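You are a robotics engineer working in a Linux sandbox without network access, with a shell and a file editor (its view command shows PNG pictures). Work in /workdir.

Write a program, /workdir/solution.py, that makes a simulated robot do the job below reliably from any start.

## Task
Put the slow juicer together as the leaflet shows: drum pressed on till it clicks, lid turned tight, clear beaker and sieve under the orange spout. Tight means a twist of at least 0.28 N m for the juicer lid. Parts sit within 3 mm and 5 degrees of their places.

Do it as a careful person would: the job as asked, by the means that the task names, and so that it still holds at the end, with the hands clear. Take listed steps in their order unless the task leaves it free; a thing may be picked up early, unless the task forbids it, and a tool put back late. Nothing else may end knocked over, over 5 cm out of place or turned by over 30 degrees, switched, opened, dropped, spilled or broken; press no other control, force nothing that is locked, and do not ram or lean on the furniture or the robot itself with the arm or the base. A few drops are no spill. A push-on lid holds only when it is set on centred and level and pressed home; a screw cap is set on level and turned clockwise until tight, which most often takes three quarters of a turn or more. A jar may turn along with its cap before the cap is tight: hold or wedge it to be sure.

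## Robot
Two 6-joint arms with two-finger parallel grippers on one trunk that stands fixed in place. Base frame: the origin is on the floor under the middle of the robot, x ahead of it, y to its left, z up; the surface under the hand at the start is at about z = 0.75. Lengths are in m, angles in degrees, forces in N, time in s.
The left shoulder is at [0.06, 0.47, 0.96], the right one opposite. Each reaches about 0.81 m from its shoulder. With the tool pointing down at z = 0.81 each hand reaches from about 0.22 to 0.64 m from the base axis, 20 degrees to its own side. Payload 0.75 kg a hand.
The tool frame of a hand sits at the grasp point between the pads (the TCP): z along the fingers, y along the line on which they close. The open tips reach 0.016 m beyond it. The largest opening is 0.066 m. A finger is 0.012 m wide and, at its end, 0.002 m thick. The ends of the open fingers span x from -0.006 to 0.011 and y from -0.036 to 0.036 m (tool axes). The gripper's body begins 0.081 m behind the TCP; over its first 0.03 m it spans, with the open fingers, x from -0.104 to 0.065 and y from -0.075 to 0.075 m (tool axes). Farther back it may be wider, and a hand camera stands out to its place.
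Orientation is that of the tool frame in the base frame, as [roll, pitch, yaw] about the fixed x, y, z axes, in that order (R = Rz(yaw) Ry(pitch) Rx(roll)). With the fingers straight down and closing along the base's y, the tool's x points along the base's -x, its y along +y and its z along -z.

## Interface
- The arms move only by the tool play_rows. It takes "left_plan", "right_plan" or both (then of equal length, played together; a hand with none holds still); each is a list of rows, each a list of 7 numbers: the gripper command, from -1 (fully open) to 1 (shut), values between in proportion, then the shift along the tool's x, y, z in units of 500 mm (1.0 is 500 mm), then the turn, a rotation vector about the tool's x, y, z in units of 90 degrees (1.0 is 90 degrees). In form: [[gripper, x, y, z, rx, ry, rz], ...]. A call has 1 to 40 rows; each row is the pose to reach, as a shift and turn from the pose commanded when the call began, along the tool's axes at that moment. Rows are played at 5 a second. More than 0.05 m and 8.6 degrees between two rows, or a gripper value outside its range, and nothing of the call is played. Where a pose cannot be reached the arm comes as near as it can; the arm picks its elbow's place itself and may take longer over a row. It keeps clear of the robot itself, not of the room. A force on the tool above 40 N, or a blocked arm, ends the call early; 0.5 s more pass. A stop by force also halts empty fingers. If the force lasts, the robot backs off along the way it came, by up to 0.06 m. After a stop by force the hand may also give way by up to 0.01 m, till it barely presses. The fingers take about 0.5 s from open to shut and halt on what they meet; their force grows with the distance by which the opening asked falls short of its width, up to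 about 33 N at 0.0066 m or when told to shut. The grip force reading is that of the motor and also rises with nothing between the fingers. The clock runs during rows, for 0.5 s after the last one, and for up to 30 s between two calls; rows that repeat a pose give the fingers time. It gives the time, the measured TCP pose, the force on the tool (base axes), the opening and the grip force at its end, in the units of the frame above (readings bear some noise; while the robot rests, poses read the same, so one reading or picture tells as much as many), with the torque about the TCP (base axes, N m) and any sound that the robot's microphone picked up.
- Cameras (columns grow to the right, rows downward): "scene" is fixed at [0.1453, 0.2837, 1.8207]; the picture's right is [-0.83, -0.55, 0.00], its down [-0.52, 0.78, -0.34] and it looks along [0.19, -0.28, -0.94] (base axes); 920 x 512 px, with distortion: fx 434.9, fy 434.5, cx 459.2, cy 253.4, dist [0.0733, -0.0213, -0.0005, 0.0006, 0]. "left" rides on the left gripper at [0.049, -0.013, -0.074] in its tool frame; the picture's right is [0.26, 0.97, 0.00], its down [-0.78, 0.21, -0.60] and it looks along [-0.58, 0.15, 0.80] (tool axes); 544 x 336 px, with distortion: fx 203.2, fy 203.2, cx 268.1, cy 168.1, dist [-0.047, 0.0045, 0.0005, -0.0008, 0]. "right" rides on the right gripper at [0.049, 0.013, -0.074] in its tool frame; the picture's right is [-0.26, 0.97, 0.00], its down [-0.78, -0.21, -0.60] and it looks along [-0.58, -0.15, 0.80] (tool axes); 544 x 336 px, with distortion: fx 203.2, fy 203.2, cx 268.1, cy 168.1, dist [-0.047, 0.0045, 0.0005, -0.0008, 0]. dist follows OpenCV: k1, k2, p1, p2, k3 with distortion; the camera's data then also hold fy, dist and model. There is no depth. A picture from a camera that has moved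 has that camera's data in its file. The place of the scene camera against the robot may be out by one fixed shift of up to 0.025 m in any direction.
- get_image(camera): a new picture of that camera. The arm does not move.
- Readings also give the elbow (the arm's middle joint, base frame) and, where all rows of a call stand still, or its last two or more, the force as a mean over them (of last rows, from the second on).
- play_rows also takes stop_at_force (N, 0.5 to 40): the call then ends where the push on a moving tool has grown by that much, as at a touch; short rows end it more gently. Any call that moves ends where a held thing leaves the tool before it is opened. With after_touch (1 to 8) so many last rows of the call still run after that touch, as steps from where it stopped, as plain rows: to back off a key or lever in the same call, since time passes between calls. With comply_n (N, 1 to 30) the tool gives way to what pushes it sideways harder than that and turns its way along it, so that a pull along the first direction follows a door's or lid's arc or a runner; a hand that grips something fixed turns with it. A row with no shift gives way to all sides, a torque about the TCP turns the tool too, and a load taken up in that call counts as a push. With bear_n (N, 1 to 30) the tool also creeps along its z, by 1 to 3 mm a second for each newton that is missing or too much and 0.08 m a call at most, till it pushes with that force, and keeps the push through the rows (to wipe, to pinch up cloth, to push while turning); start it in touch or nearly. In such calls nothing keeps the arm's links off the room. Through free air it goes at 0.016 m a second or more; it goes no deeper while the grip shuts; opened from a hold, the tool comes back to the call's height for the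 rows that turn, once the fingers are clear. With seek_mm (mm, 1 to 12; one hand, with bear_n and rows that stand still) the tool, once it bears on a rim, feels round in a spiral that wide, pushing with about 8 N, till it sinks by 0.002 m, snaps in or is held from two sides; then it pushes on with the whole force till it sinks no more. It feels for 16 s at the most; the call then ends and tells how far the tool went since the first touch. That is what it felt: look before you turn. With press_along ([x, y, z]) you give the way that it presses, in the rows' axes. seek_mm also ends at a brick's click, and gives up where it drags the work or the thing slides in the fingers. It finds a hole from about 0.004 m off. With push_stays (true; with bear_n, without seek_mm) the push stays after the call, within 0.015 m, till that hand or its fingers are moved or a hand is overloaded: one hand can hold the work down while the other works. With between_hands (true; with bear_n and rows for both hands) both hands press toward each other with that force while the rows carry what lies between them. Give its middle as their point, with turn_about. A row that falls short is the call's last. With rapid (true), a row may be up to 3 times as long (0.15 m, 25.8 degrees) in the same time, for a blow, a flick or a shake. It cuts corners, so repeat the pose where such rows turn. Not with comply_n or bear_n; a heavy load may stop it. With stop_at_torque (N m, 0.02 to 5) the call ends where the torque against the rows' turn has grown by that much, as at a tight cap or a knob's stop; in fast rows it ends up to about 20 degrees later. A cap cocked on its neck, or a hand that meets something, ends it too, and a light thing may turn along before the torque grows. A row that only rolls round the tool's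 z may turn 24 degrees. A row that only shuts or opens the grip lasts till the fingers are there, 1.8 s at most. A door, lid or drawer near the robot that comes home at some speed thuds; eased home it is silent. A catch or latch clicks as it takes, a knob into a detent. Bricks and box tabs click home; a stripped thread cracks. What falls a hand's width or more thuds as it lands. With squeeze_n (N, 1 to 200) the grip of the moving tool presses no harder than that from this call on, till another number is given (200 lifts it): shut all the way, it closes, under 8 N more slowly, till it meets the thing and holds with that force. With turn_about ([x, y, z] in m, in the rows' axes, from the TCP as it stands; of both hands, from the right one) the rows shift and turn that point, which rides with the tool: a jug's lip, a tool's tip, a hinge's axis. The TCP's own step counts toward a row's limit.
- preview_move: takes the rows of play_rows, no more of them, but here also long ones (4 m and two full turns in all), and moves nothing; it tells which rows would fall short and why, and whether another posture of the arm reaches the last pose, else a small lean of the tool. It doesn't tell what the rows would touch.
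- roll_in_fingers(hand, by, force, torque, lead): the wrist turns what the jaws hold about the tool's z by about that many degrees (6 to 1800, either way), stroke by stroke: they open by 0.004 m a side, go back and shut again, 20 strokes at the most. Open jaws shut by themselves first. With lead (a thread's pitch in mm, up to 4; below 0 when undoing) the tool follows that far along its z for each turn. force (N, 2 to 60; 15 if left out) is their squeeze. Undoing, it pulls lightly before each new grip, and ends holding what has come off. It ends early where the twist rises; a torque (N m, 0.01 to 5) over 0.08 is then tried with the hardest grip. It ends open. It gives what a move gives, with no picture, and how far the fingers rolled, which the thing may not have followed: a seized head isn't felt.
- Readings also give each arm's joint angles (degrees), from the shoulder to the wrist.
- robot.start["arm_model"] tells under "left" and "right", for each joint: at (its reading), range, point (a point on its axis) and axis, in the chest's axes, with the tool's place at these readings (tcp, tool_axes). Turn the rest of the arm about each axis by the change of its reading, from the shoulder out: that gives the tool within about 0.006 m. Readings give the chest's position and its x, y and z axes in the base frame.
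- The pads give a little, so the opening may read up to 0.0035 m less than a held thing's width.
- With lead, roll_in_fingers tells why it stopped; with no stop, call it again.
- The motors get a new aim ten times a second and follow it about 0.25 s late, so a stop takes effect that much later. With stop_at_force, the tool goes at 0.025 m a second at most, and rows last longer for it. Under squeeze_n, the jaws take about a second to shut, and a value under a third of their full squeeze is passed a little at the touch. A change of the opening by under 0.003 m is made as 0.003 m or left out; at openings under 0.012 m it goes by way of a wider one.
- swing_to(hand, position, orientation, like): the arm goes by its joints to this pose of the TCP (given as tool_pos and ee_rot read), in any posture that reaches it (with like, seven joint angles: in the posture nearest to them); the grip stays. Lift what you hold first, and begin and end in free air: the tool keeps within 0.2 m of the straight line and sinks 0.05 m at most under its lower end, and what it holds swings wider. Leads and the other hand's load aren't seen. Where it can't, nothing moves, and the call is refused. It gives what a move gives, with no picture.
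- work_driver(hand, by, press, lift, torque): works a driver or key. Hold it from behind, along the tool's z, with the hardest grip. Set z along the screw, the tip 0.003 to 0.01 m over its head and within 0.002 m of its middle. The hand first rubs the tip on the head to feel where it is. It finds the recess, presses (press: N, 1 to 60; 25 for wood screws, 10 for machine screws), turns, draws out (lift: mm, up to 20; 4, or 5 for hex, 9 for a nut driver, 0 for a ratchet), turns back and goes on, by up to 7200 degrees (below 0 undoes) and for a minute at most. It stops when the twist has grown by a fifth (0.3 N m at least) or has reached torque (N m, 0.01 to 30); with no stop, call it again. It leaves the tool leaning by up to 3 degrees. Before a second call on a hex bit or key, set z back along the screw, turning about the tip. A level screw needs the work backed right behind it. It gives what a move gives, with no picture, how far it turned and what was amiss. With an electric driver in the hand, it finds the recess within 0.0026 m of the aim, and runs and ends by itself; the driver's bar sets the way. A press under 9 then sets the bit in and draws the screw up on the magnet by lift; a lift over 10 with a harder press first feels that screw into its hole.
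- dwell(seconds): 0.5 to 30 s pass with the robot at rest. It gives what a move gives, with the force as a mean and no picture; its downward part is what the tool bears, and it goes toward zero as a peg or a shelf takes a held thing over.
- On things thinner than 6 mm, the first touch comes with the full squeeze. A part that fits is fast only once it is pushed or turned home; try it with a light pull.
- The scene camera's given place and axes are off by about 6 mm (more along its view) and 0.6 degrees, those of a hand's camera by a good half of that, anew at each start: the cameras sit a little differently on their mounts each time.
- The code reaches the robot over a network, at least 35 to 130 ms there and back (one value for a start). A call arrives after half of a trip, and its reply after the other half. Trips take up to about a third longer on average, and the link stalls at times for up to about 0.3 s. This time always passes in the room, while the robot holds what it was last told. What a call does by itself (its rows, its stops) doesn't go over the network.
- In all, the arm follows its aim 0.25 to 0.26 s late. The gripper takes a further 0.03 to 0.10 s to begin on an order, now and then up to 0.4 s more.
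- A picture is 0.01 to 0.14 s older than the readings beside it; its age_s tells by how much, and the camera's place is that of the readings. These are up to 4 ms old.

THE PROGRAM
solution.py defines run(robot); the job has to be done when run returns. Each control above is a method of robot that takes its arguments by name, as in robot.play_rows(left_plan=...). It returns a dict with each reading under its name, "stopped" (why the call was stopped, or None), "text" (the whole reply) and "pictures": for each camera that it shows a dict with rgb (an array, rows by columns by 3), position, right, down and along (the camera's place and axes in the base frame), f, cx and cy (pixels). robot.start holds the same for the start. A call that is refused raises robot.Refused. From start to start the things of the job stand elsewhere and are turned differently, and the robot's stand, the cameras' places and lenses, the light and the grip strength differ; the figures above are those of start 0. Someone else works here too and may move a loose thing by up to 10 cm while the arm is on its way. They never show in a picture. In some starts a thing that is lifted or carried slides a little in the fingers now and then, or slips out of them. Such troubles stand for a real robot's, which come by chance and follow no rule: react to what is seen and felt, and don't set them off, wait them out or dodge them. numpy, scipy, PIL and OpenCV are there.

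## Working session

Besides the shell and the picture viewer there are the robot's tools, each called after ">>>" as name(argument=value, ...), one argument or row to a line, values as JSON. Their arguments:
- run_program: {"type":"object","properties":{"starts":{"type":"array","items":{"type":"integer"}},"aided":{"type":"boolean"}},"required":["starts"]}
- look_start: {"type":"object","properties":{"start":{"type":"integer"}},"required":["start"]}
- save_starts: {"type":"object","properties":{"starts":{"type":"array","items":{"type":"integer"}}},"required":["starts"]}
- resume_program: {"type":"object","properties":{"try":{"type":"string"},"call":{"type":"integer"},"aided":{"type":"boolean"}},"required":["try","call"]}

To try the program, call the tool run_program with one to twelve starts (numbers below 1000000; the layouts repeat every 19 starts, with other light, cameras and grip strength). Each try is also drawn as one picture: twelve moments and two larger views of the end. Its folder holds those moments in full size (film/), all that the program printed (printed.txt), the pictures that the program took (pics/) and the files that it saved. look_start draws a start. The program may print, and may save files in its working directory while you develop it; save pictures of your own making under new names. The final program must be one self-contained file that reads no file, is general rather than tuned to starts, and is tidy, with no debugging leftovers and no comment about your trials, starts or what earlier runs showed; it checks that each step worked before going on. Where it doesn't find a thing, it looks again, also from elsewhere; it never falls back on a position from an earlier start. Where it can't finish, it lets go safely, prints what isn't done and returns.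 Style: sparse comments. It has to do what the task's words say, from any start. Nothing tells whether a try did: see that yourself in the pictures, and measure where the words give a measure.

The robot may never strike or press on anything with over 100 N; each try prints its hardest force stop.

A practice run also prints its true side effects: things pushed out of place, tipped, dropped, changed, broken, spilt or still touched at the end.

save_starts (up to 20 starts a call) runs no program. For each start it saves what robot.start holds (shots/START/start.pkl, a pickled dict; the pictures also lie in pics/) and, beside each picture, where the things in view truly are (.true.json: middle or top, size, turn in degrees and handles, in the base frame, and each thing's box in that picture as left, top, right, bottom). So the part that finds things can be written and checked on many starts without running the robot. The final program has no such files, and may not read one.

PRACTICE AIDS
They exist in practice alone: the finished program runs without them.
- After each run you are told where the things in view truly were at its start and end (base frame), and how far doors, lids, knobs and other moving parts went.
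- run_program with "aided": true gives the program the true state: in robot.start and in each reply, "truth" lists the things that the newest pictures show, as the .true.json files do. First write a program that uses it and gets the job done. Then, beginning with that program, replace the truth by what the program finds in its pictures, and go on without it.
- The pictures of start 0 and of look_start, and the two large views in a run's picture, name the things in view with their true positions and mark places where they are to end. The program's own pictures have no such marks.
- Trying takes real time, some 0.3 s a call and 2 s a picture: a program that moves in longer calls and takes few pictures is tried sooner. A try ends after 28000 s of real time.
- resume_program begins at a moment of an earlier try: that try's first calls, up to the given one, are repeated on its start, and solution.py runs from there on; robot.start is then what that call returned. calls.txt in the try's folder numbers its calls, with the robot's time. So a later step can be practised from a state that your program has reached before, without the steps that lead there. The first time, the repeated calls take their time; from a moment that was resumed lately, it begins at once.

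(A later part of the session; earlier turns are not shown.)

>>> run_program(
  starts=[10],
)

```text
start 10: the program ran to its end; ended at 98 s after 54 calls; force stops 0; side effects: none; picture: runs/009_start10/film.png
truly, at the start (base frame, m): slow juicer base middle [0.61, -0.047, 0.813], turned -88.0 degrees; green wiper cage middle [0.544, 0.17, 0.781], turned -87.0 degrees; clear juice beaker middle [0.422, 0.37, 0.786], turned -87.0 degrees; froth sieve middle [0.427, 0.276, 0.769], turned -87.0 degrees; orange seal middle [0.431, 0.194, 0.759], turned -87.0 degrees; cone strainer middle [0.544, -0.373, 0.786], turned -91.0 degrees; black pulp beaker middle [0.542, -0.467, 0.786], turned -91.0 degrees; brown auger middle [0.428, -0.255, 0.788], turned -91.0 degrees; cream feed cone middle [0.432, -0.347, 0.771], turned -91.0 degrees; black pusher middle [0.431, -0.441, 0.79], turned -91.0 degrees; juicing drum middle [0.536, 0.327, 0.779], turned -87.0 degrees; juicer lid middle [0.54, -0.263, 0.796], turned -91.0 degrees; left juicer tray middle [0.485, 0.269, 0.756], turned -87.0 degrees; right juicer tray middle [0.488, -0.356, 0.756], turned -91.0 degrees; bar spoon middle [0.625, -0.41, 0.754], turned 88.0 degrees
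truly, at the end (base frame, m): slow juicer base middle [0.61, -0.047, 0.813], turned -88.0 degrees; green wiper cage middle [0.544, 0.17, 0.781], turned -87.0 degrees; clear juice beaker middle [0.422, 0.37, 0.786], turned -87.0 degrees; froth sieve middle [0.427, 0.276, 0.769], turned -87.0 degrees; orange seal middle [0.431, 0.194, 0.759], turned -87.0 degrees; cone strainer middle [0.544, -0.373, 0.786], turned -91.0 degrees; black pulp beaker middle [0.542, -0.467, 0.786], turned -91.0 degrees; brown auger middle [0.428, -0.255, 0.788], turned -91.0 degrees; cream feed cone middle [0.432, -0.347, 0.771], turned -91.0 degrees; black pusher middle [0.431, -0.441, 0.79], turned -91.0 degrees; juicing drum middle [0.536, 0.327, 0.779], turned -87.0 degrees; juicer lid middle [0.54, -0.263, 0.796], turned -91.0 degrees; right juicer tray middle [0.488, -0.356, 0.756], turned -91.0 degrees
. 0.] at [ 0.16  1.85  1.06 -0.02  0.19 -0.21] tcp [-2.7, 5.9, -25.1]
l dwell cmd [0. 0. 0. 0. 0. 0.] at [ 0.17  1.75  0.99 -0.03  0.16 -0.19] tcp [-2.3, 5.6, -23.6]
l back from -3 cmd [0. 0. 0. 0. 0. 0.] at [-0.35  0.14  0.61  0.1  -0.25 -0.21] tcp [-3.8, -0.3, -5.0]
l still cmd [0. 0. 0. 0. 0. 0.] at [-0.35  0.18  0.55  0.09 -0.13 -0.2 ] tcp [-3.8, -0.2, -5.2]
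l dwell cmd [0. 0. 0. 0. 0. 0.] at [-0.3   0.25  0.6   0.06 -0.16 -0.13] tcp [-3.6, 0.2, -6.2]
[ 41.892   8.243 120.15  -35.805  39.155  77.607] [ 0.37 -0.06 -0.03 -0.49 -0.17  0.41] 52.6
r still cmd [0. 0. 0. 0. 0. 0.] at [-0.36  0.17  0.03  0.41  0.09 -0.3 ] tcp [-0.1, -2.1, -1.6]
r still cmd [0. 0. 0. 0. 0. 0.] at [-0.38  0.07  0.15  0.42  0.02 -0.41] tcp [-0.4, -2.4, -1.6]
r still cmd [0. 0. 0. 0. 0. 0.] at [-0.31  0.12  0.14  0.35  0.12 -0.27] tcp [-0.6, -2.4, -1.8]
r still cmd [0. 0. 0. 0. 0. 0.] at [-0.3   0.11  0.2   0.31  0.08 -0.22] tcp [-0.8, -2.5, -2.0]
r still cmd [0. 0. 0. 0. 0. 0.] at [-0.24  0.15  0.27  0.22  0.02 -0.05] tcp [-1.1, -2.4, -2.5]
r still cmd [0. 0. 0. 0. 0. 0.] at [-0.26  0.2   0.22  0.36  0.08 -0.26] tcp [-1.2, -2.4, -2.7]
r dwell cmd [0. 0. 0. 0. 0. 0.] at [-0.23  0.19  0.3   0.3   0.03 -0.16] tcp [-1.5, -2.5, -3.0]
r dwell cmd [0. 0. 0. 0. 0. 0.] at [-0.21  0.22  0.3   0.28  0.02 -0.13] tcp [-1.5, -2.4, -3.1]
r back from 3 cmd [0. 0. 0. 0. 0. 0.] at [ 0.22  1.04  0.89  0.18 -0.08 -0.14] tcp [-6.0, -3.1, -10.7]
r still cmd [0. 0. 0. 0. 0. 0.] at [ 0.18  1.    0.89  0.24 -0.12 -0.15] tcp [-5.9, -3.1, -10.5]
r dwell cmd [0. 0. 0. 0. 0. 0.] at [ 0.15  0.95  0.79  0.22 -0.08 -0.12] tcp [-5.3, -2.9, -9.7]
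r back from -3 cmd [0. 0. 0. 0. 0. 0.] at [-0.49  0.16  0.1   0.26 -0.1  -0.01] tcp [0.5, -2.6, -1.7]
r still cmd [0. 0. 0. 0. 0. 0.] at [-0.51  0.17  0.25  0.3  -0.21 -0.  ] tcp [-0.1, -2.9, -2.5]
r dwell cmd [0. 0. 0. 0. 0. 0.] at [-0.5   0.19  0.31  0.38 -0.2  -0.11] tcp [-0.6, -3.1, -3.0]
r back from 3 cmd [0. 0. 0. 0. 0. 0.] at [ 0.17  1.13  0.81  0.46  0.03 -0.4 ] tcp [-6.2, -3.2, -11.1]
r still cmd [0. 0. 0. 0. 0. 0.] at [ 0.21  1.12  0.79  0.32  0.06 -0.27] tcp [-6.0, -3.1, -10.8]
r dwell cmd [0. 0. 0. 0. 0. 0.] at [ 0.11  1.03  0.76  0.33 -0.06 -0.32] tcp [-5.3, -3.0, -10.1]
r back from -3 cmd [0. 0. 0. 0. 0. 0.] at [-0.36  0.13 -0.06  0.21  0.15  0.17] tcp [0.7, -2.0, -0.7]
r still cmd [0. 0. 0. 0. 0. 0.] at [-0.34  0.13 -0.04  0.19  0.13  0.2 ] tcp [0.6, -2.0, -0.8]
r dwell cmd [0. 0. 0. 0. 0. 0.] at [-0.32  0.21 -0.    0.24  0.12  0.14] tcp [0.2, -2.0, -1.5]
```

```bash
cd /workdir && ls -la . src tools runs && wc -l src/*
```

```text
.:
total 76
drwxr-xr-x  9 agent agent  4096 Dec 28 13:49 .
drwxr-xr-x 22 root  root   4096 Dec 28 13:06 ..
drwxr-xr-x  2 agent agent  4096 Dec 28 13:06 pics
drwxr-xr-x 10 agent agent  4096 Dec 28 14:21 runs
drwxr-xr-x 21 agent agent  4096 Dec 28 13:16 shots
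-rw-r--r--  1 agent agent 32815 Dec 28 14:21 solution.py
drwxr-xr-x  2 agent agent  4096 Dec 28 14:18 src
drwxr-xr-x  3 agent agent  4096 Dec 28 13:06 start0
drwxr-xr-x  2 agent agent  4096 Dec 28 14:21 tools
drwxr-xr-x  2 agent agent  4096 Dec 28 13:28 view

runs:
total 40
drwxr-xr-x 10 agent agent 4096 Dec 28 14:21 .
drwxr-xr-x  9 agent agent 4096 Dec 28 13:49 ..
drwxr-xr-x  4 agent agent 4096 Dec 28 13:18 002_start0
drwxr-xr-x  4 agent agent 4096 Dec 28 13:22 003_start8
drwxr-xr-x  4 agent agent 4096 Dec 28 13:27 004_start8
drwxr-xr-x  4 agent agent 4096 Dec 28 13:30 005_start11
drwxr-xr-x  4 agent agent 4096 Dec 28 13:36 006_start8
drwxr-xr-x  4 agent agent 4096 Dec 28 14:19 007_start10
drwxr-xr-x  4 agent agent 4096 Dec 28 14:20 008_start10
drwxr-xr-x  4 agent agent 4096 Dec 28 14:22 009_start10

src:
total 52
drwxr-xr-x 2 agent agent 4096 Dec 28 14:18 .
drwxr-xr-x 9 agent agent 4096 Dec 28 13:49 ..
-rw-r--r-- 1 agent agent 1672 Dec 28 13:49 10_geometry.py
-rw-r--r-- 1 agent agent 4732 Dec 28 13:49 20_shape.py
-rw-r--r-- 1 agent agent 4249 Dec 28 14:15 25_parts.py
-rw-r--r-- 1 agent agent 3768 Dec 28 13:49 30_view.py
-rw-r--r-- 1 agent agent 6692 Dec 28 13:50 40_belief.py
-rw-r--r-- 1 agent agent 8341 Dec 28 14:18 50_arm.py

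tools:
total 152
drwxr-xr-x 2 agent agent 4096 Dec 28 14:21 .
drwxr-xr-x 9 agent agent 4096 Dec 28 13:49 ..
-rw-r--r-- 1 agent agent 9677 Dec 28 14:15 b1.pkl
-rw-r--r-- 1 agent agent 1745 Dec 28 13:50 b1.py
-rw-r--r-- 1 agent agent  843 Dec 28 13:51 b2.py
-rw-r--r-- 1 agent agent 1632 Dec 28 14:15 b3.py
-rw-r--r-- 1 agent agent 5227 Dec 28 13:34 base.py
-rw-r--r-- 1 agent agent  288 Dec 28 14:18 build.py
-rw-r--r-- 1 agent agent 6150 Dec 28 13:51 bundle.py
-rw-r--r-- 1 agent agent 3128 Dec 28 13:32 cal0.py
-rw-r--r-- 1 agent agent 3247 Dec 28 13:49 core.py
-rw-r--r-- 1 agent agent 1851 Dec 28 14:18 dbg.py
-rw-r--r-- 1 agent agent 2861 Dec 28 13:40 dev.py
-rw-r--r-- 1 agent agent 1212 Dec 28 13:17 e1.py
-rw-r--r-- 1 agent agent 1211 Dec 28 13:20 e2.py
-rw-r--r-- 1 agent agent 1832 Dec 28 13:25 e3.py
-rw-r--r-- 1 agent agent  640 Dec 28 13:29 e4.py
-rw-r--r-- 1 agent agent 1507 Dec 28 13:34 e5.py
-rw-r--r-- 1 agent agent  440 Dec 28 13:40 fing.npy
-rw-r--r-- 1 agent agent 1440 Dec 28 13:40 fing.py
-rw-r--r-- 1 agent agent  344 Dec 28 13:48 fing2.npy
-rw-r--r-- 1 agent agent  874 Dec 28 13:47 fing2.py
-rw-r--r-- 1 agent agent 1781 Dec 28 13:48 fing3.py
-rw-r--r-- 1 agent agent 3853 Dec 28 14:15 models.txt
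-rw-r--r-- 1 agent agent 1010 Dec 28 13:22 mont.py
-rw-r--r-- 1 agent agent 2256 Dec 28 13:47 mounts.npy
-rw-r--r-- 1 agent agent 1952 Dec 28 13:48 mounts2.npy
-rw-r--r-- 1 agent agent  545 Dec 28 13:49 t1.py
-rw-r--r-- 1 agent agent  981 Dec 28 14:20 tape.py
-rw-r--r-- 1 agent agent 6662 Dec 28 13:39 vis.py
-rw-r--r-- 1 agent agent 1243 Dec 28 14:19 x1.py
-rw-r--r-- 1 agent agent 1508 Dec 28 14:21 x2.py
-rw-r--r-- 1 agent agent  594 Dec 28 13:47 zoom.py
   68 src/10_geometry.py
   92 src/20_shape.py
   52 src/25_parts.py
   66 src/30_view.py
  134 src/40_belief.py
  191 src/50_arm.py
  603 total
```

```bash
cd /workdir && cat src/10_geometry.py src/20_shape.py src/25_parts.py
```

```text
"""Puts the slow juicer together with two soft arms, guided by edge models of its parts."""
import cv2
import numpy as np
from scipy.spatial import ConvexHull
from scipy.spatial.transform import Rotation

MM, DEG = 0.001, np.pi / 180
TABLE = 0.75
UP = np.array([0.0, 0.0, 1.0])
norm = np.linalg.norm


# ---------------------------------------------------------------- poses

def pose(p=(0, 0, 0), R=np.eye(3)):
    T = np.eye(4)
    T[:3, :3], T[:3, 3] = R, p
    return T


def turn(axis, degrees):
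    c, s, R = np.cos(degrees * DEG), np.sin(degrees * DEG), np.eye(3)
    i, j = {'x': (1, 2), 'y': (2, 0), 'z': (0, 1)}[axis]
    R[i, i], R[i, j], R[j, i], R[j, j] = c, -s, s, c
    return R


def apply(T, X):
    return np.asarray(X) @ T[:3, :3].T + T[:3, 3]


def inv(T):
    return pose(-T[:3, :3].T @ T[:3, 3], T[:3, :3].T)


def step(d):
    """The pose of a shift and a rotation vector."""
    return pose(d[:3], Rotation.from_rotvec(d[3:]).as_matrix())


def gap(A, B):
    """The shift and rotation vector that lead from A to B, in A's axes."""
    D = inv(A) @ B
    return np.r_[D[:3, 3], Rotation.from_matrix(D[:3, :3]).as_rotvec()]


def adjoint(T):
    A = np.zeros((6, 6))
    A[:3, :3] = A[3:, 3:] = T[:3, :3]
    A[:3, 3:] = np.cross(T[:3, 3], T[:3, :3].T).T
    return A


def shifted(T, d):
    return pose(T[:3, 3] + d, T[:3, :3])


def spread(side, along, tilt, spin):
    """Standard deviations of a pose, given in mm and degrees."""
    return np.r_[np.array([side, side, along]) * MM, np.array([tilt, tilt, spin]) * DEG]


def lean(T):
    return np.arccos(np.clip(T[2, 2], -1, 1)) / DEG


def bearing(v):
    return np.arctan2(v[1], v[0]) / DEG


# ---------------------------------------------------------------- shapes (mm, from the middle of the foot)

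STEP, DARK, ORANGE, TEAL = range(4)


def ring(r, z, kind=STEP, at=(0, 0), span=(0, 360), face=0):
    """A circular edge; with face 1 (-1) only where its wall turns to (from) the eye."""
    count = int(np.clip(r * (span[1] - span[0]) * DEG / 2, 8, 80))
    a = (span[0] + (span[1] - span[0]) * (np.arange(count) + .5) / count) * DEG
    out = np.c_[np.cos(a), np.sin(a), 0 * a]
    return r * out + [*at, z], np.cross(UP, out), face * out, kind


def line(a, b, kind=STEP, face=(0, 0, 0)):
    a, b = np.array(a, float), np.array(b, float)
    count = int(np.clip(norm(b - a) / 2, 3, 40))
    share = (np.arange(count)[:, None] + .5) / count
    return a + (b - a) * share, np.tile((b - a) / norm(b - a), (count, 1)), np.tile(face, (count, 1)), kind


def outline(x, y, r, z, kind=STEP, face=0):
    """The edges of a rectangle with rounded corners."""
    edges = []
    for quarter in range(4):
        R, (a, b) = turn('z', 90 * quarter), (y, x) if quarter % 2 else (x, y)
        edges.append(line(R @ [a, r - b, z], R @ [a, b - r, z], kind, face * R[:, 0]))
        edges.append(ring(r, z, kind, (R @ [a - r, b - r, 0])[:2], (90 * quarter, 90 * quarter + 90), face))
    return edges


def box(xs, ys, zs):
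    return np.array([(x, y, z) for x in xs for y in ys for z in zs], float)


class Shape:
    """Edges, round walls whose outline shows, and the round and flat bodies that hide what lies behind."""

    def __init__(self, edges, walls=(), solids=(), blocks=()):
        self.points = np.vstack([e[0] for e in edges]) * MM
        self.tangents = np.vstack([e[1] for e in edges])
        self.faces = np.vstack([e[2] for e in edges])
        self.kinds = np.concatenate([np.full(len(e[0]), e[3]) for e in edges])
        self.groups = np.concatenate([np.full(len(e[0]), g) for g, e in enumerate(edges)])
        rows = []
        for g, (r0, z0, r1, z1) in enumerate(walls):
            points, tangents, _, _ = line((r0, 0, z0), (r1, 0, z1))
            rows += [(p[0] * MM, p[2] * MM, t[0], t[2], len(edges) + g) for p, t in zip(points, tangents)]
        self.walls = np.array(rows).reshape(-1, 5)
        self.cones = np.array([(*a, *b) for s in solids for a, b in zip(s, s[1:])], float).reshape(-1, 4) * MM
        self.cones[:, 3] += 1e-6 * (self.cones[:, 3] == self.cones[:, 1])
        self.blocks = [ConvexHull(np.array(b) * MM).equations for b in blocks]
        extent = np.vstack([self.points] + [np.array(b) * MM for b in blocks])
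        self.middle = (extent.min(0) + extent.max(0)) / 2
        self.radius = norm(extent - self.middle, axis=1).max() + 5 * MM

    def edges(self, eye):
        """Points, tangents, kinds (below 0: not to be seen) and groups of the edges, as seen from eye."""
        turned = ((eye - self.points) * self.faces).sum(1) < 0
        parts = [(self.points, self.tangents, np.where(turned, -1, self.kinds), self.groups)]
        r, z, dr, dz, group = self.walls.T
        cos = (dz * r - dr * (z - eye[2])) / (dz * np.hypot(*eye[:2]) + 1e-12)
        for side in (1, -1):
            a = np.arctan2(eye[1], eye[0]) + side * np.arccos(np.clip(cos, -1, 1))
            parts.append((np.c_[r * np.cos(a), r * np.sin(a), z], np.c_[dr * np.cos(a), dr * np.sin(a), dz] * side,
                          np.where(abs(cos) < .9, STEP, -1), group.astype(int)))
        return [np.concatenate(column) for column in zip(*parts)]

    def hides(self, eye, X):
        """Which of the points X this body hides from eye."""
        hidden = np.zeros(len(X), bool)
        length = norm(X - eye, axis=1)
        near = norm(np.cross(X - eye, self.middle - eye), axis=1) < self.radius * length
        if not near.any():
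            return hidden
        ray, end, hit = X[near] - eye, 1 - 1.5 * MM / length[near], False
        r0, z0, r1, z1 = self.cones.T[:, :, None]
        slope = (r1 - r0) / (z1 - z0)
        start, grow = r0 - .3 * MM + slope * (eye[2] - z0), slope * ray[:, 2]
        a, b = (ray[:, :2] ** 2).sum(1) - grow ** 2, ray[:, :2] @ eye[:2] - start * grow
        square = b * b - a * (eye[:2] @ eye[:2] - start ** 2)
        for side in (1, -1):
            t = (side * np.sqrt(np.maximum(square, 0)) - b) / a
            z = eye[2] + t * ray[:, 2]
            hit = hit | ((square > 0) & (t > 0) & (t < end) & ((z - z0) * (z - z1) < 0)).any(0)
        for planes in self.blocks:
            rate = ray @ planes[:, :3].T + 1e-12
            t = -(planes[:, :3] @ eye + planes[:, 3] + .2 * MM) / rate
            hit = hit | (np.where(rate < 0, t, 0).max(1) < np.minimum(np.where(rate > 0, t, 1).min(1), end))
        hidden[near] = hit
        return hidden


def finger(side):
    flip = np.array([1, side, 1])
    edges = [((8.7, .1, 16), (-1.1, 0, 15.8)), ((9.2, .4, 13.3), (18.8, 6.2, -38)), ((-2, .25, 13.3), (-23.1, 6, -46.2)),
             ((8.4, 1.3, 17), (12.6, 10, -3.3)), ((.5, 2.4, -7.2), (-12.8, 6.1, -44.2)), ((3.2, 2.3, -6), (10.4, 6.2, -43))]
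    blade = [(8.7, .1, 16), (-1.1, 0, 15.8), (8.7, 2, 16), (-1.1, 2, 15.8), (18.8, 6.2, -38), (17.5, 19, -23.6),
             (-32.5, 8.6, -73), (-32.5, 22, -73), (15, 8.6, -62), (18, 26, -42)]
    root = [(15.5 + 12.5 * np.cos(a), y, -49.5 + 12.5 * np.sin(a)) for a in np.arange(12) * 30 * DEG for y in (7.5, 28.5)]
    return Shape([line(a * flip, b * flip) for a, b in edges],
                 blocks=[blade * flip, root * flip, box((-30, 20), (8.6, 28), (-58, -85)) * flip])


FINGERS = {side: finger(side) for side in (1, -1)}
TRAY = Shape(outline(105.2, 150.2, 13.6, 10.3, TEAL, -1) + outline(104.7, 149.8, 13.6, 3.9, TEAL, 1))
BASE = Shape(outline(59.4, 134.4, 22.2, 11.4, face=-1) + outline(59.4, 134.4, 22.2, 2.8, face=1)
             + [ring(53.8, 12.3, face=1)]
             + [ring(r, z, span=span, face=face) for span in ((-65, 65), (115, 245))
                for r, z, face in ((47.7, 109.5, -1), (43.7, 109.5, 1), (47.7, 100.3, 1), (43.7, 100.3, -1))]
             + [ring(r, 16.3, at=(0, y)) for r in (31.5, 31.5) for y in (95.3, -95.3)],
             [(54.2, 14, 49.7, 97), (5.8, 104, 5.8, 124)], [[(53.5, 12), (49, 99), (0, 99)]],
             [box((-56, 56), (-128, 128), (2, 10))])
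CLEAR = Shape([ring(29.5, 64), ring(27.4, 64), ring(29.2, 0, face=1)]
              + [ring(29.6, z, ORANGE) for z in (52.9, 36.8, 20.8)], [(29.6, 3, 29.6, 61)])
BLACK = Shape([ring(29.2, 64), ring(27, 64), ring(29.1, 1.4)], [(29.2, 3, 29.2, 61)],
              [[(0, 3), (27.3, 3), (27.3, 63), (29, 63), (29, 0)]])
SIEVE = Shape([ring(29.3, 31.1), ring(24.9, 31.1), ring(23.4, 14.4, face=-1), ring(16.9, 3.2, face=-1),
               ring(29.2, 21.2, face=1)], [], [[(0, 1), (19, 1), (23, 14), (25, 30), (29, 30), (25, 16), (20, 0)]])
SEAL = Shape([ring(17, 9.9), ring(10.1, 9.9), ring(17, 0.8), ring(10.1, 0.8)], [(17, 1, 17, 9)],
             [[(10.3, 0), (10.3, 9.3), (16.8, 9.3), (16.8, 0)]])
DRUM = Shape([ring(42.5, 50.2), ring(43.1, 36.9, DARK), ring(43.1, 22.8, DARK), ring(43.2, 1.5, face=1),
              ring(41.1, 0.4, face=-1), ring(7.7, 14)]
             + [line((x, -46, z), (x, -81.7, z)) for x in (-12.9, 12.9) for z in (0.6, 19.5)]
             + [line((x, -81.7, 0.6), (x, -81.7, 19.5)) for x in (-12.9, 12.9)]
             + [line((-6.6, y, 16.7), (6.6, y, 16.7)) for y in (83.8, 76.7)]
             + [line((x, y, 1), (x, y, 16.7)) for x in (-6.6, 6.6) for y in (83.8, 76.7)],
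             [(42.9, 3, 42.9, 47)], [], [box((-12, 12), (-79, -43), (1.5, 18.5)), box((-8, 8), (80, 84), (2, 13))])
CAGE = Shape([ring(r, z) for r in (37.4, 34.6) for z in (55, 43.7)]
             + [ring(r, z) for r in (37.6, 34.1) for z in (6.7, 0.1)], [],
             [[(35, low), (35, high), (37, high), (37, low)] for low, high in ((43.5, 54.5), (.5, 5.5))])
STRAINER = Shape([ring(32.9, 64.8), ring(28.9, 64.9), ring(27.6, 51.8, face=-1), ring(31.5, 52.5, face=1),
                  ring(24.1, 11), ring(22.3, 0.4, face=1)], [(24.1, 10, 30, 48)],
                 [[(20, 0), (29.3, 51), (29.3, 64), (32.5, 64), (31.5, 51), (29.5, 50), (22, 0)]])
AUGER = Shape([ring(6.9, 67.5), ring(18.7, 43.4), ring(21.9, 34), ring(16.1, 0.2, face=1)],
              [(6.8, 57, 6.8, 66), (8.8, 52, 18.3, 44)], [[(0, 67), (6.5, 67), (6.5, 54), (19, 42), (15, 0)]])
LID = Shape([ring(21.7, 84.8), ring(22.8, 38, face=1), ring(40.1, 37.9), ring(46.4, 31, face=-1),
             ring(47.6, 1.5, face=1), ring(46.7, 8.2, face=1)], [(23, 44, 23, 81), (47, 10, 47, 28)])
CONE = Shape([ring(31, 34), ring(28.8, 33.9), ring(16.8, 15.1), ring(16.9, 0.5), ring(30.9, 24.4, face=1),
              ring(19.4, 1.3, face=1)], [(30.9, 25, 30.9, 33)],
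             [[(17, 0), (17, 13.5), (29.2, 25), (29.2, 33), (30.7, 33), (30.7, 24), (19, 12), (19, 0)]])
PUSHER = Shape([ring(13.3, 70.4, face=-1), ring(20.5, 39.8), ring(15.9, 1.2)], [(13.8, 48, 13.8, 67), (15.3, 2, 15.3, 32)],
               [[(0, 68.5), (13.5, 68.5), (13.5, 45), (20, 39), (15.5, 35), (15.5, 0)]])
```

```bash
cd /workdir && cat src/30_view.py src/40_belief.py
```

```text
# ---------------------------------------------------------------- pictures

class View:
    """A picture, with its lens and the camera's pose T."""
    CHANNELS = np.array([[.33, .7, -.35], [.45, -.7, -.35], [.22, 0, .7]], np.float32)

    def __init__(self, picture):
        self.rgb = np.asarray(picture['rgb'])
        self.image = cv2.GaussianBlur(self.rgb.astype(np.float32), (0, 0), .6) @ self.CHANNELS
        self.focus = np.array([picture['f'], picture.get('fy', picture['f'])])
        self.centre = np.array([picture['cx'], picture['cy']])
        self.distortion = picture.get('dist', np.zeros(5))
        self.size = np.array(self.rgb.shape[1::-1])
        axes = np.c_[picture['right'], picture['down'], picture['along']]
        self.T = self.told = pose(picture['position'], Rotation.from_matrix(axes).as_matrix())

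    def project(self, X):
        x = apply(inv(self.T), X)
        flat = x[..., :2] / np.maximum(x[..., 2:], MM)
        r = np.minimum((flat ** 2).sum(-1, keepdims=True), 4)
        k1, k2, p1, p2 = self.distortion[:4]
        return self.centre + self.focus * (flat * (1 + k1 * r + k2 * r * r + 2 * flat @ [[p2], [p1]]) + r * [p2, p1])

    def inside(self, uv, margin=3):
        return ((uv > margin) & (uv < self.size - 1 - margin)).all(-1)

    def trace(self, shape, T, bodies, spacing=3):
        """The edge points of a shape that no body hides: index, place, pixel, normal, kind and group."""
        eye = self.T[:3, 3]
        points, tangents, kinds, groups = shape.edges(apply(inv(T), eye))
        X = apply(T, points)
        uv = self.project(X)
        i = np.flatnonzero((kinds >= 0) & self.inside(uv) & ((X - eye) @ self.T[:3, 2] > .02))
        i = i[np.unique(np.c_[groups[i], uv[i] // spacing], axis=0, return_index=True)[1]]
        for body, place in bodies:
            back = inv(place)
            i = i[~body.hides(apply(back, eye), apply(back, X[i]))]
        normals = (self.project(X[i] + .1 * MM * tangents[i] @ T[:3, :3].T) - uv[i])[:, ::-1] * [1, -1]
        return i, X[i], uv[i], normals / norm(normals, axis=1, keepdims=True), kinds[i], groups[i]

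    def lever(self, X, normals):
        """Pixels along the normals for each unit of a twist about the origin."""
        uv = self.project(X)
        rate = np.stack([((self.project(X + 1e-5 * e) - uv) * normals).sum(1) for e in np.eye(3)], 1) / 1e-5
        return np.c_[rate, np.cross(X, rate)]

    def marks(self, uv, normals, kinds, reach):
        """Offsets and strengths of the likeliest edges along each normal."""
        offsets = np.arange(-reach - 2, reach + 2.1, .5)
        spots = uv[:, None] + offsets[:, None] * normals[:, None]
        aside = normals[:, None, ::-1] * [1.2, -1.2]
        strip = sum(cv2.remap(self.image, (spots + k * aside).astype(np.float32), None, cv2.INTER_LINEAR,
                              borderMode=cv2.BORDER_REPLICATE) for k in (-1, 0, 1)) / 3
        flanks = (strip[:, :-6] + strip[:, 6:]) / 2
        rise, dip = strip[:, 4:-2] - strip[:, 2:-4], flanks - strip[:, 3:-3]
        tint = strip[..., 1] / (strip[..., 0] + 20)
        teal = abs(tint[:, 4:-2] - tint[:, 2:-4]) * (flanks[..., 0] + 20)
        signal = np.choose(kinds[:, None], [norm(rise, axis=2), dip[..., 0], dip @ [.15, -1, .6], teal])
        a, b, c = signal[:, :-2], signal[:, 1:-1], signal[:, 2:]
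        places = offsets[4:-4] + np.clip(.25 * (a - c) / np.minimum(a - 2 * b + c, -1e-6), -.5, .5)
        power = (b / (25 + flanks[:, 1:-1, 0]) ** .7) ** 2
        strengths = np.where((b > a) & (b >= c) & (b > 0), power / (power + .13 ** 2), 0)
        best = np.argsort(-strengths, axis=1)[:, :int(np.clip(reach * .8, 3, 10))]
        return np.take_along_axis(places, best, 1), np.take_along_axis(strengths, best, 1)


# ---------------------------------------------------------------- what is known, and how well

class Frame:
    """A pose T in its parent's axes, whose error is a block of the belief's covariance."""

    def __init__(self, belief, T, sigma, parent=None, shape=None):
        self.T, self.parent, self.shape = T, parent, shape
        self.columns = belief.add(self, sigma)

    def world(self):
        return self.parent.world() @ self.T if self.parent else self.T

    def sway(self, size):
        """The twist of this frame about the origin for each unit of error."""
        J = self.parent.sway(size) if self.parent else np.zeros((6, size))
        J[:, self.columns] += adjoint(self.world())
        return J

    def correct(self, error):
        self.T = self.T @ step(error)


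class Belief:
    """A Kalman filter over all frames, fed with the edges in pictures."""
    MODEL_ERROR = spread(.15, .15, .1, .1)

    def __init__(self):
        self.frames, self.P = [], np.zeros((0, 0))
        self.random = np.random.default_rng(0)

    def add(self, frame, sigma):
        columns = slice(len(self.P), len(self.P) + len(sigma))
        self.P = np.pad(self.P, (0, len(sigma)))
        self.P[columns, columns] = np.diag(np.square(sigma))
        self.frames.append(frame)
        return columns

    def loosen(self, frame, sigma, keep=1.0):
        self.P[frame.columns] *= keep
        self.P[:, frame.columns] *= keep
        self.P[frame.columns, frame.columns] += np.diag(np.square(sigma))

    def put(self, frame, T, sigma, parent=None):
        frame.T, frame.parent = T, parent
        self.loosen(frame, sigma, 0)

    def relative(self, frame, other):
        """The error of a frame against another, in its own axes, for each unit of error."""
        size = len(self.P)
        return adjoint(inv(frame.world())) @ (frame.sway(size) - (other.sway(size) if other else 0))

    def attach(self, frame, parent):
        A = np.eye(len(self.P))
        A[frame.columns] = self.relative(frame, parent)
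        self.P = A @ self.P @ A.T
        frame.T, frame.parent = inv(parent.world()) @ frame.world() if parent else frame.world(), parent

    def doubt(self, frame, other):
        H = self.relative(frame, other)
        return np.sqrt(np.diag(H @ self.P @ H.T))

    def bodies(self):
        return [(f.shape, f.world()) for f in self.frames if f.shape and f.T is not None]

    def fit(self, view, camera, things, least=0.0):
        """Aligns the things' edges with the picture. Gives each thing's count of edge points and the
        share of them that was found; learns nothing if the first thing's share is under least."""
        size, before = len(self.P), [f.T for f in self.frames]
        values, vectors = np.linalg.eigh(self.P)
        root = vectors * np.sqrt(np.maximum(values, 0))
        _, gains, ways = np.linalg.svd(np.vstack([self.relative(t, camera) for t in things]) @ root, full_matrices=False)
        basis = root @ ways[gains > 2e-6].T
        rank = basis.shape[1]
        z = np.zeros(rank + 6 * len(things))
        for stage in range(4):
            view.T, bodies = camera.world(), self.bodies()
            traces = [view.trace(t.shape, t.world(), bodies) for t in things]
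            owner = np.concatenate([np.full(len(trace[0]), k) for k, trace in enumerate(traces)])
            _, X, uv, normals, kinds, groups = (np.concatenate(column) for column in zip(*traces))
            if (owner == 0).sum() < 12:
                found = np.zeros(len(owner))
                break
            levers, D = view.lever(X, normals), np.zeros((len(X), len(z)))
            for k, thing in enumerate(things):
                own = levers[owner == k] @ adjoint(thing.world())
                D[owner == k, :rank] = own @ self.relative(thing, camera) @ basis
                D[owner == k, rank + 6 * k:rank + 6 * k + 6] = own * self.MODEL_ERROR
            width = np.percentile(norm(D, axis=1), 90) / (1, 4, np.inf, np.inf)[stage]
            places, strengths = view.marks(uv, normals, kinds, int(np.clip(3 * width + 3, 3, 60)))
            places += (D[:, :rank] @ z[:rank])[:, None]
            z, found = self.align(D, places, strengths, z, width, (1, .25, 0, 0)[stage])
            member = np.unique(1000 * owner + groups)[:, None] == 1000 * owner + groups
            sums, weight = member @ (D * found[:, None]) * 2, 2 * member @ found + 1 / .25 ** 2
            information = np.eye(len(z)) + 2 * (D.T * found) @ D - (sums.T / weight) @ sums
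            seen = nearest(places, strengths, D @ z, 1.0)[0]
            if stage > 1:
                z = np.linalg.solve(information, 2 * D.T @ (found * seen) - (sums.T / weight) @ (2 * member @ (found * seen)))
            for frame, T in zip(self.frames, before):
                frame.T = T
                if T is not None:
                    frame.correct((basis @ z[:rank])[frame.columns])
        result = [(int((owner == k).sum()), found[owner == k].sum() / max(1, (owner == k).sum())) for k in range(len(things))]
        if result[0][1] > least:
            self.P = self.P - basis @ (np.eye(rank) - np.linalg.inv(information)[:rank, :rank]) @ basis.T
        else:
            for frame, T in zip(self.frames, before):
                frame.T = T
        view.T = camera.world()
        return result

    def align(self, D, places, strengths, start, width, scatter):
        """The errors, in standard deviations, that put most edge points on marks; tried from many starts."""
        Z = start[None]
        if scatter and width > .7:
            Z = start + scatter * self.random.normal(size=(1200, len(start))) * self.random.uniform(.3, 1.4, (1200, 1))
            few = self.random.permutation(len(D))[:150]
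            scores = nearest(places[few], strengths[few], Z @ D[few].T, max(1.2, width / 4))[1].sum(1)
            Z = np.vstack([start, Z[np.argsort(-scores)[:24]]])
        for blur in np.geomspace(max(1.2, width / 4), .9, 8):
            seen, found = nearest(places, strengths, Z @ D.T, blur)
            weighted = D.T * found[:, None] / blur ** 2
            Z = np.linalg.solve(np.eye(len(start)) + weighted @ D, weighted @ seen[..., None])[..., 0]
        found = nearest(places, strengths, Z @ D.T, 1.0)[1]
        best = np.argmax(found.sum(1) - (Z ** 2).sum(1) / 2)
        return Z[best], found[best]


def nearest(places, strengths, expected, blur):
    """For each edge point the mark that best fits the expected offset, and how well."""
    fits = strengths * np.exp(-.5 * ((places - expected[..., None]) / blur) ** 2)
    best = fits.argmax(-1)
    return places[np.arange(len(places)), best], np.take_along_axis(fits, best[..., None], -1)[..., 0]
```

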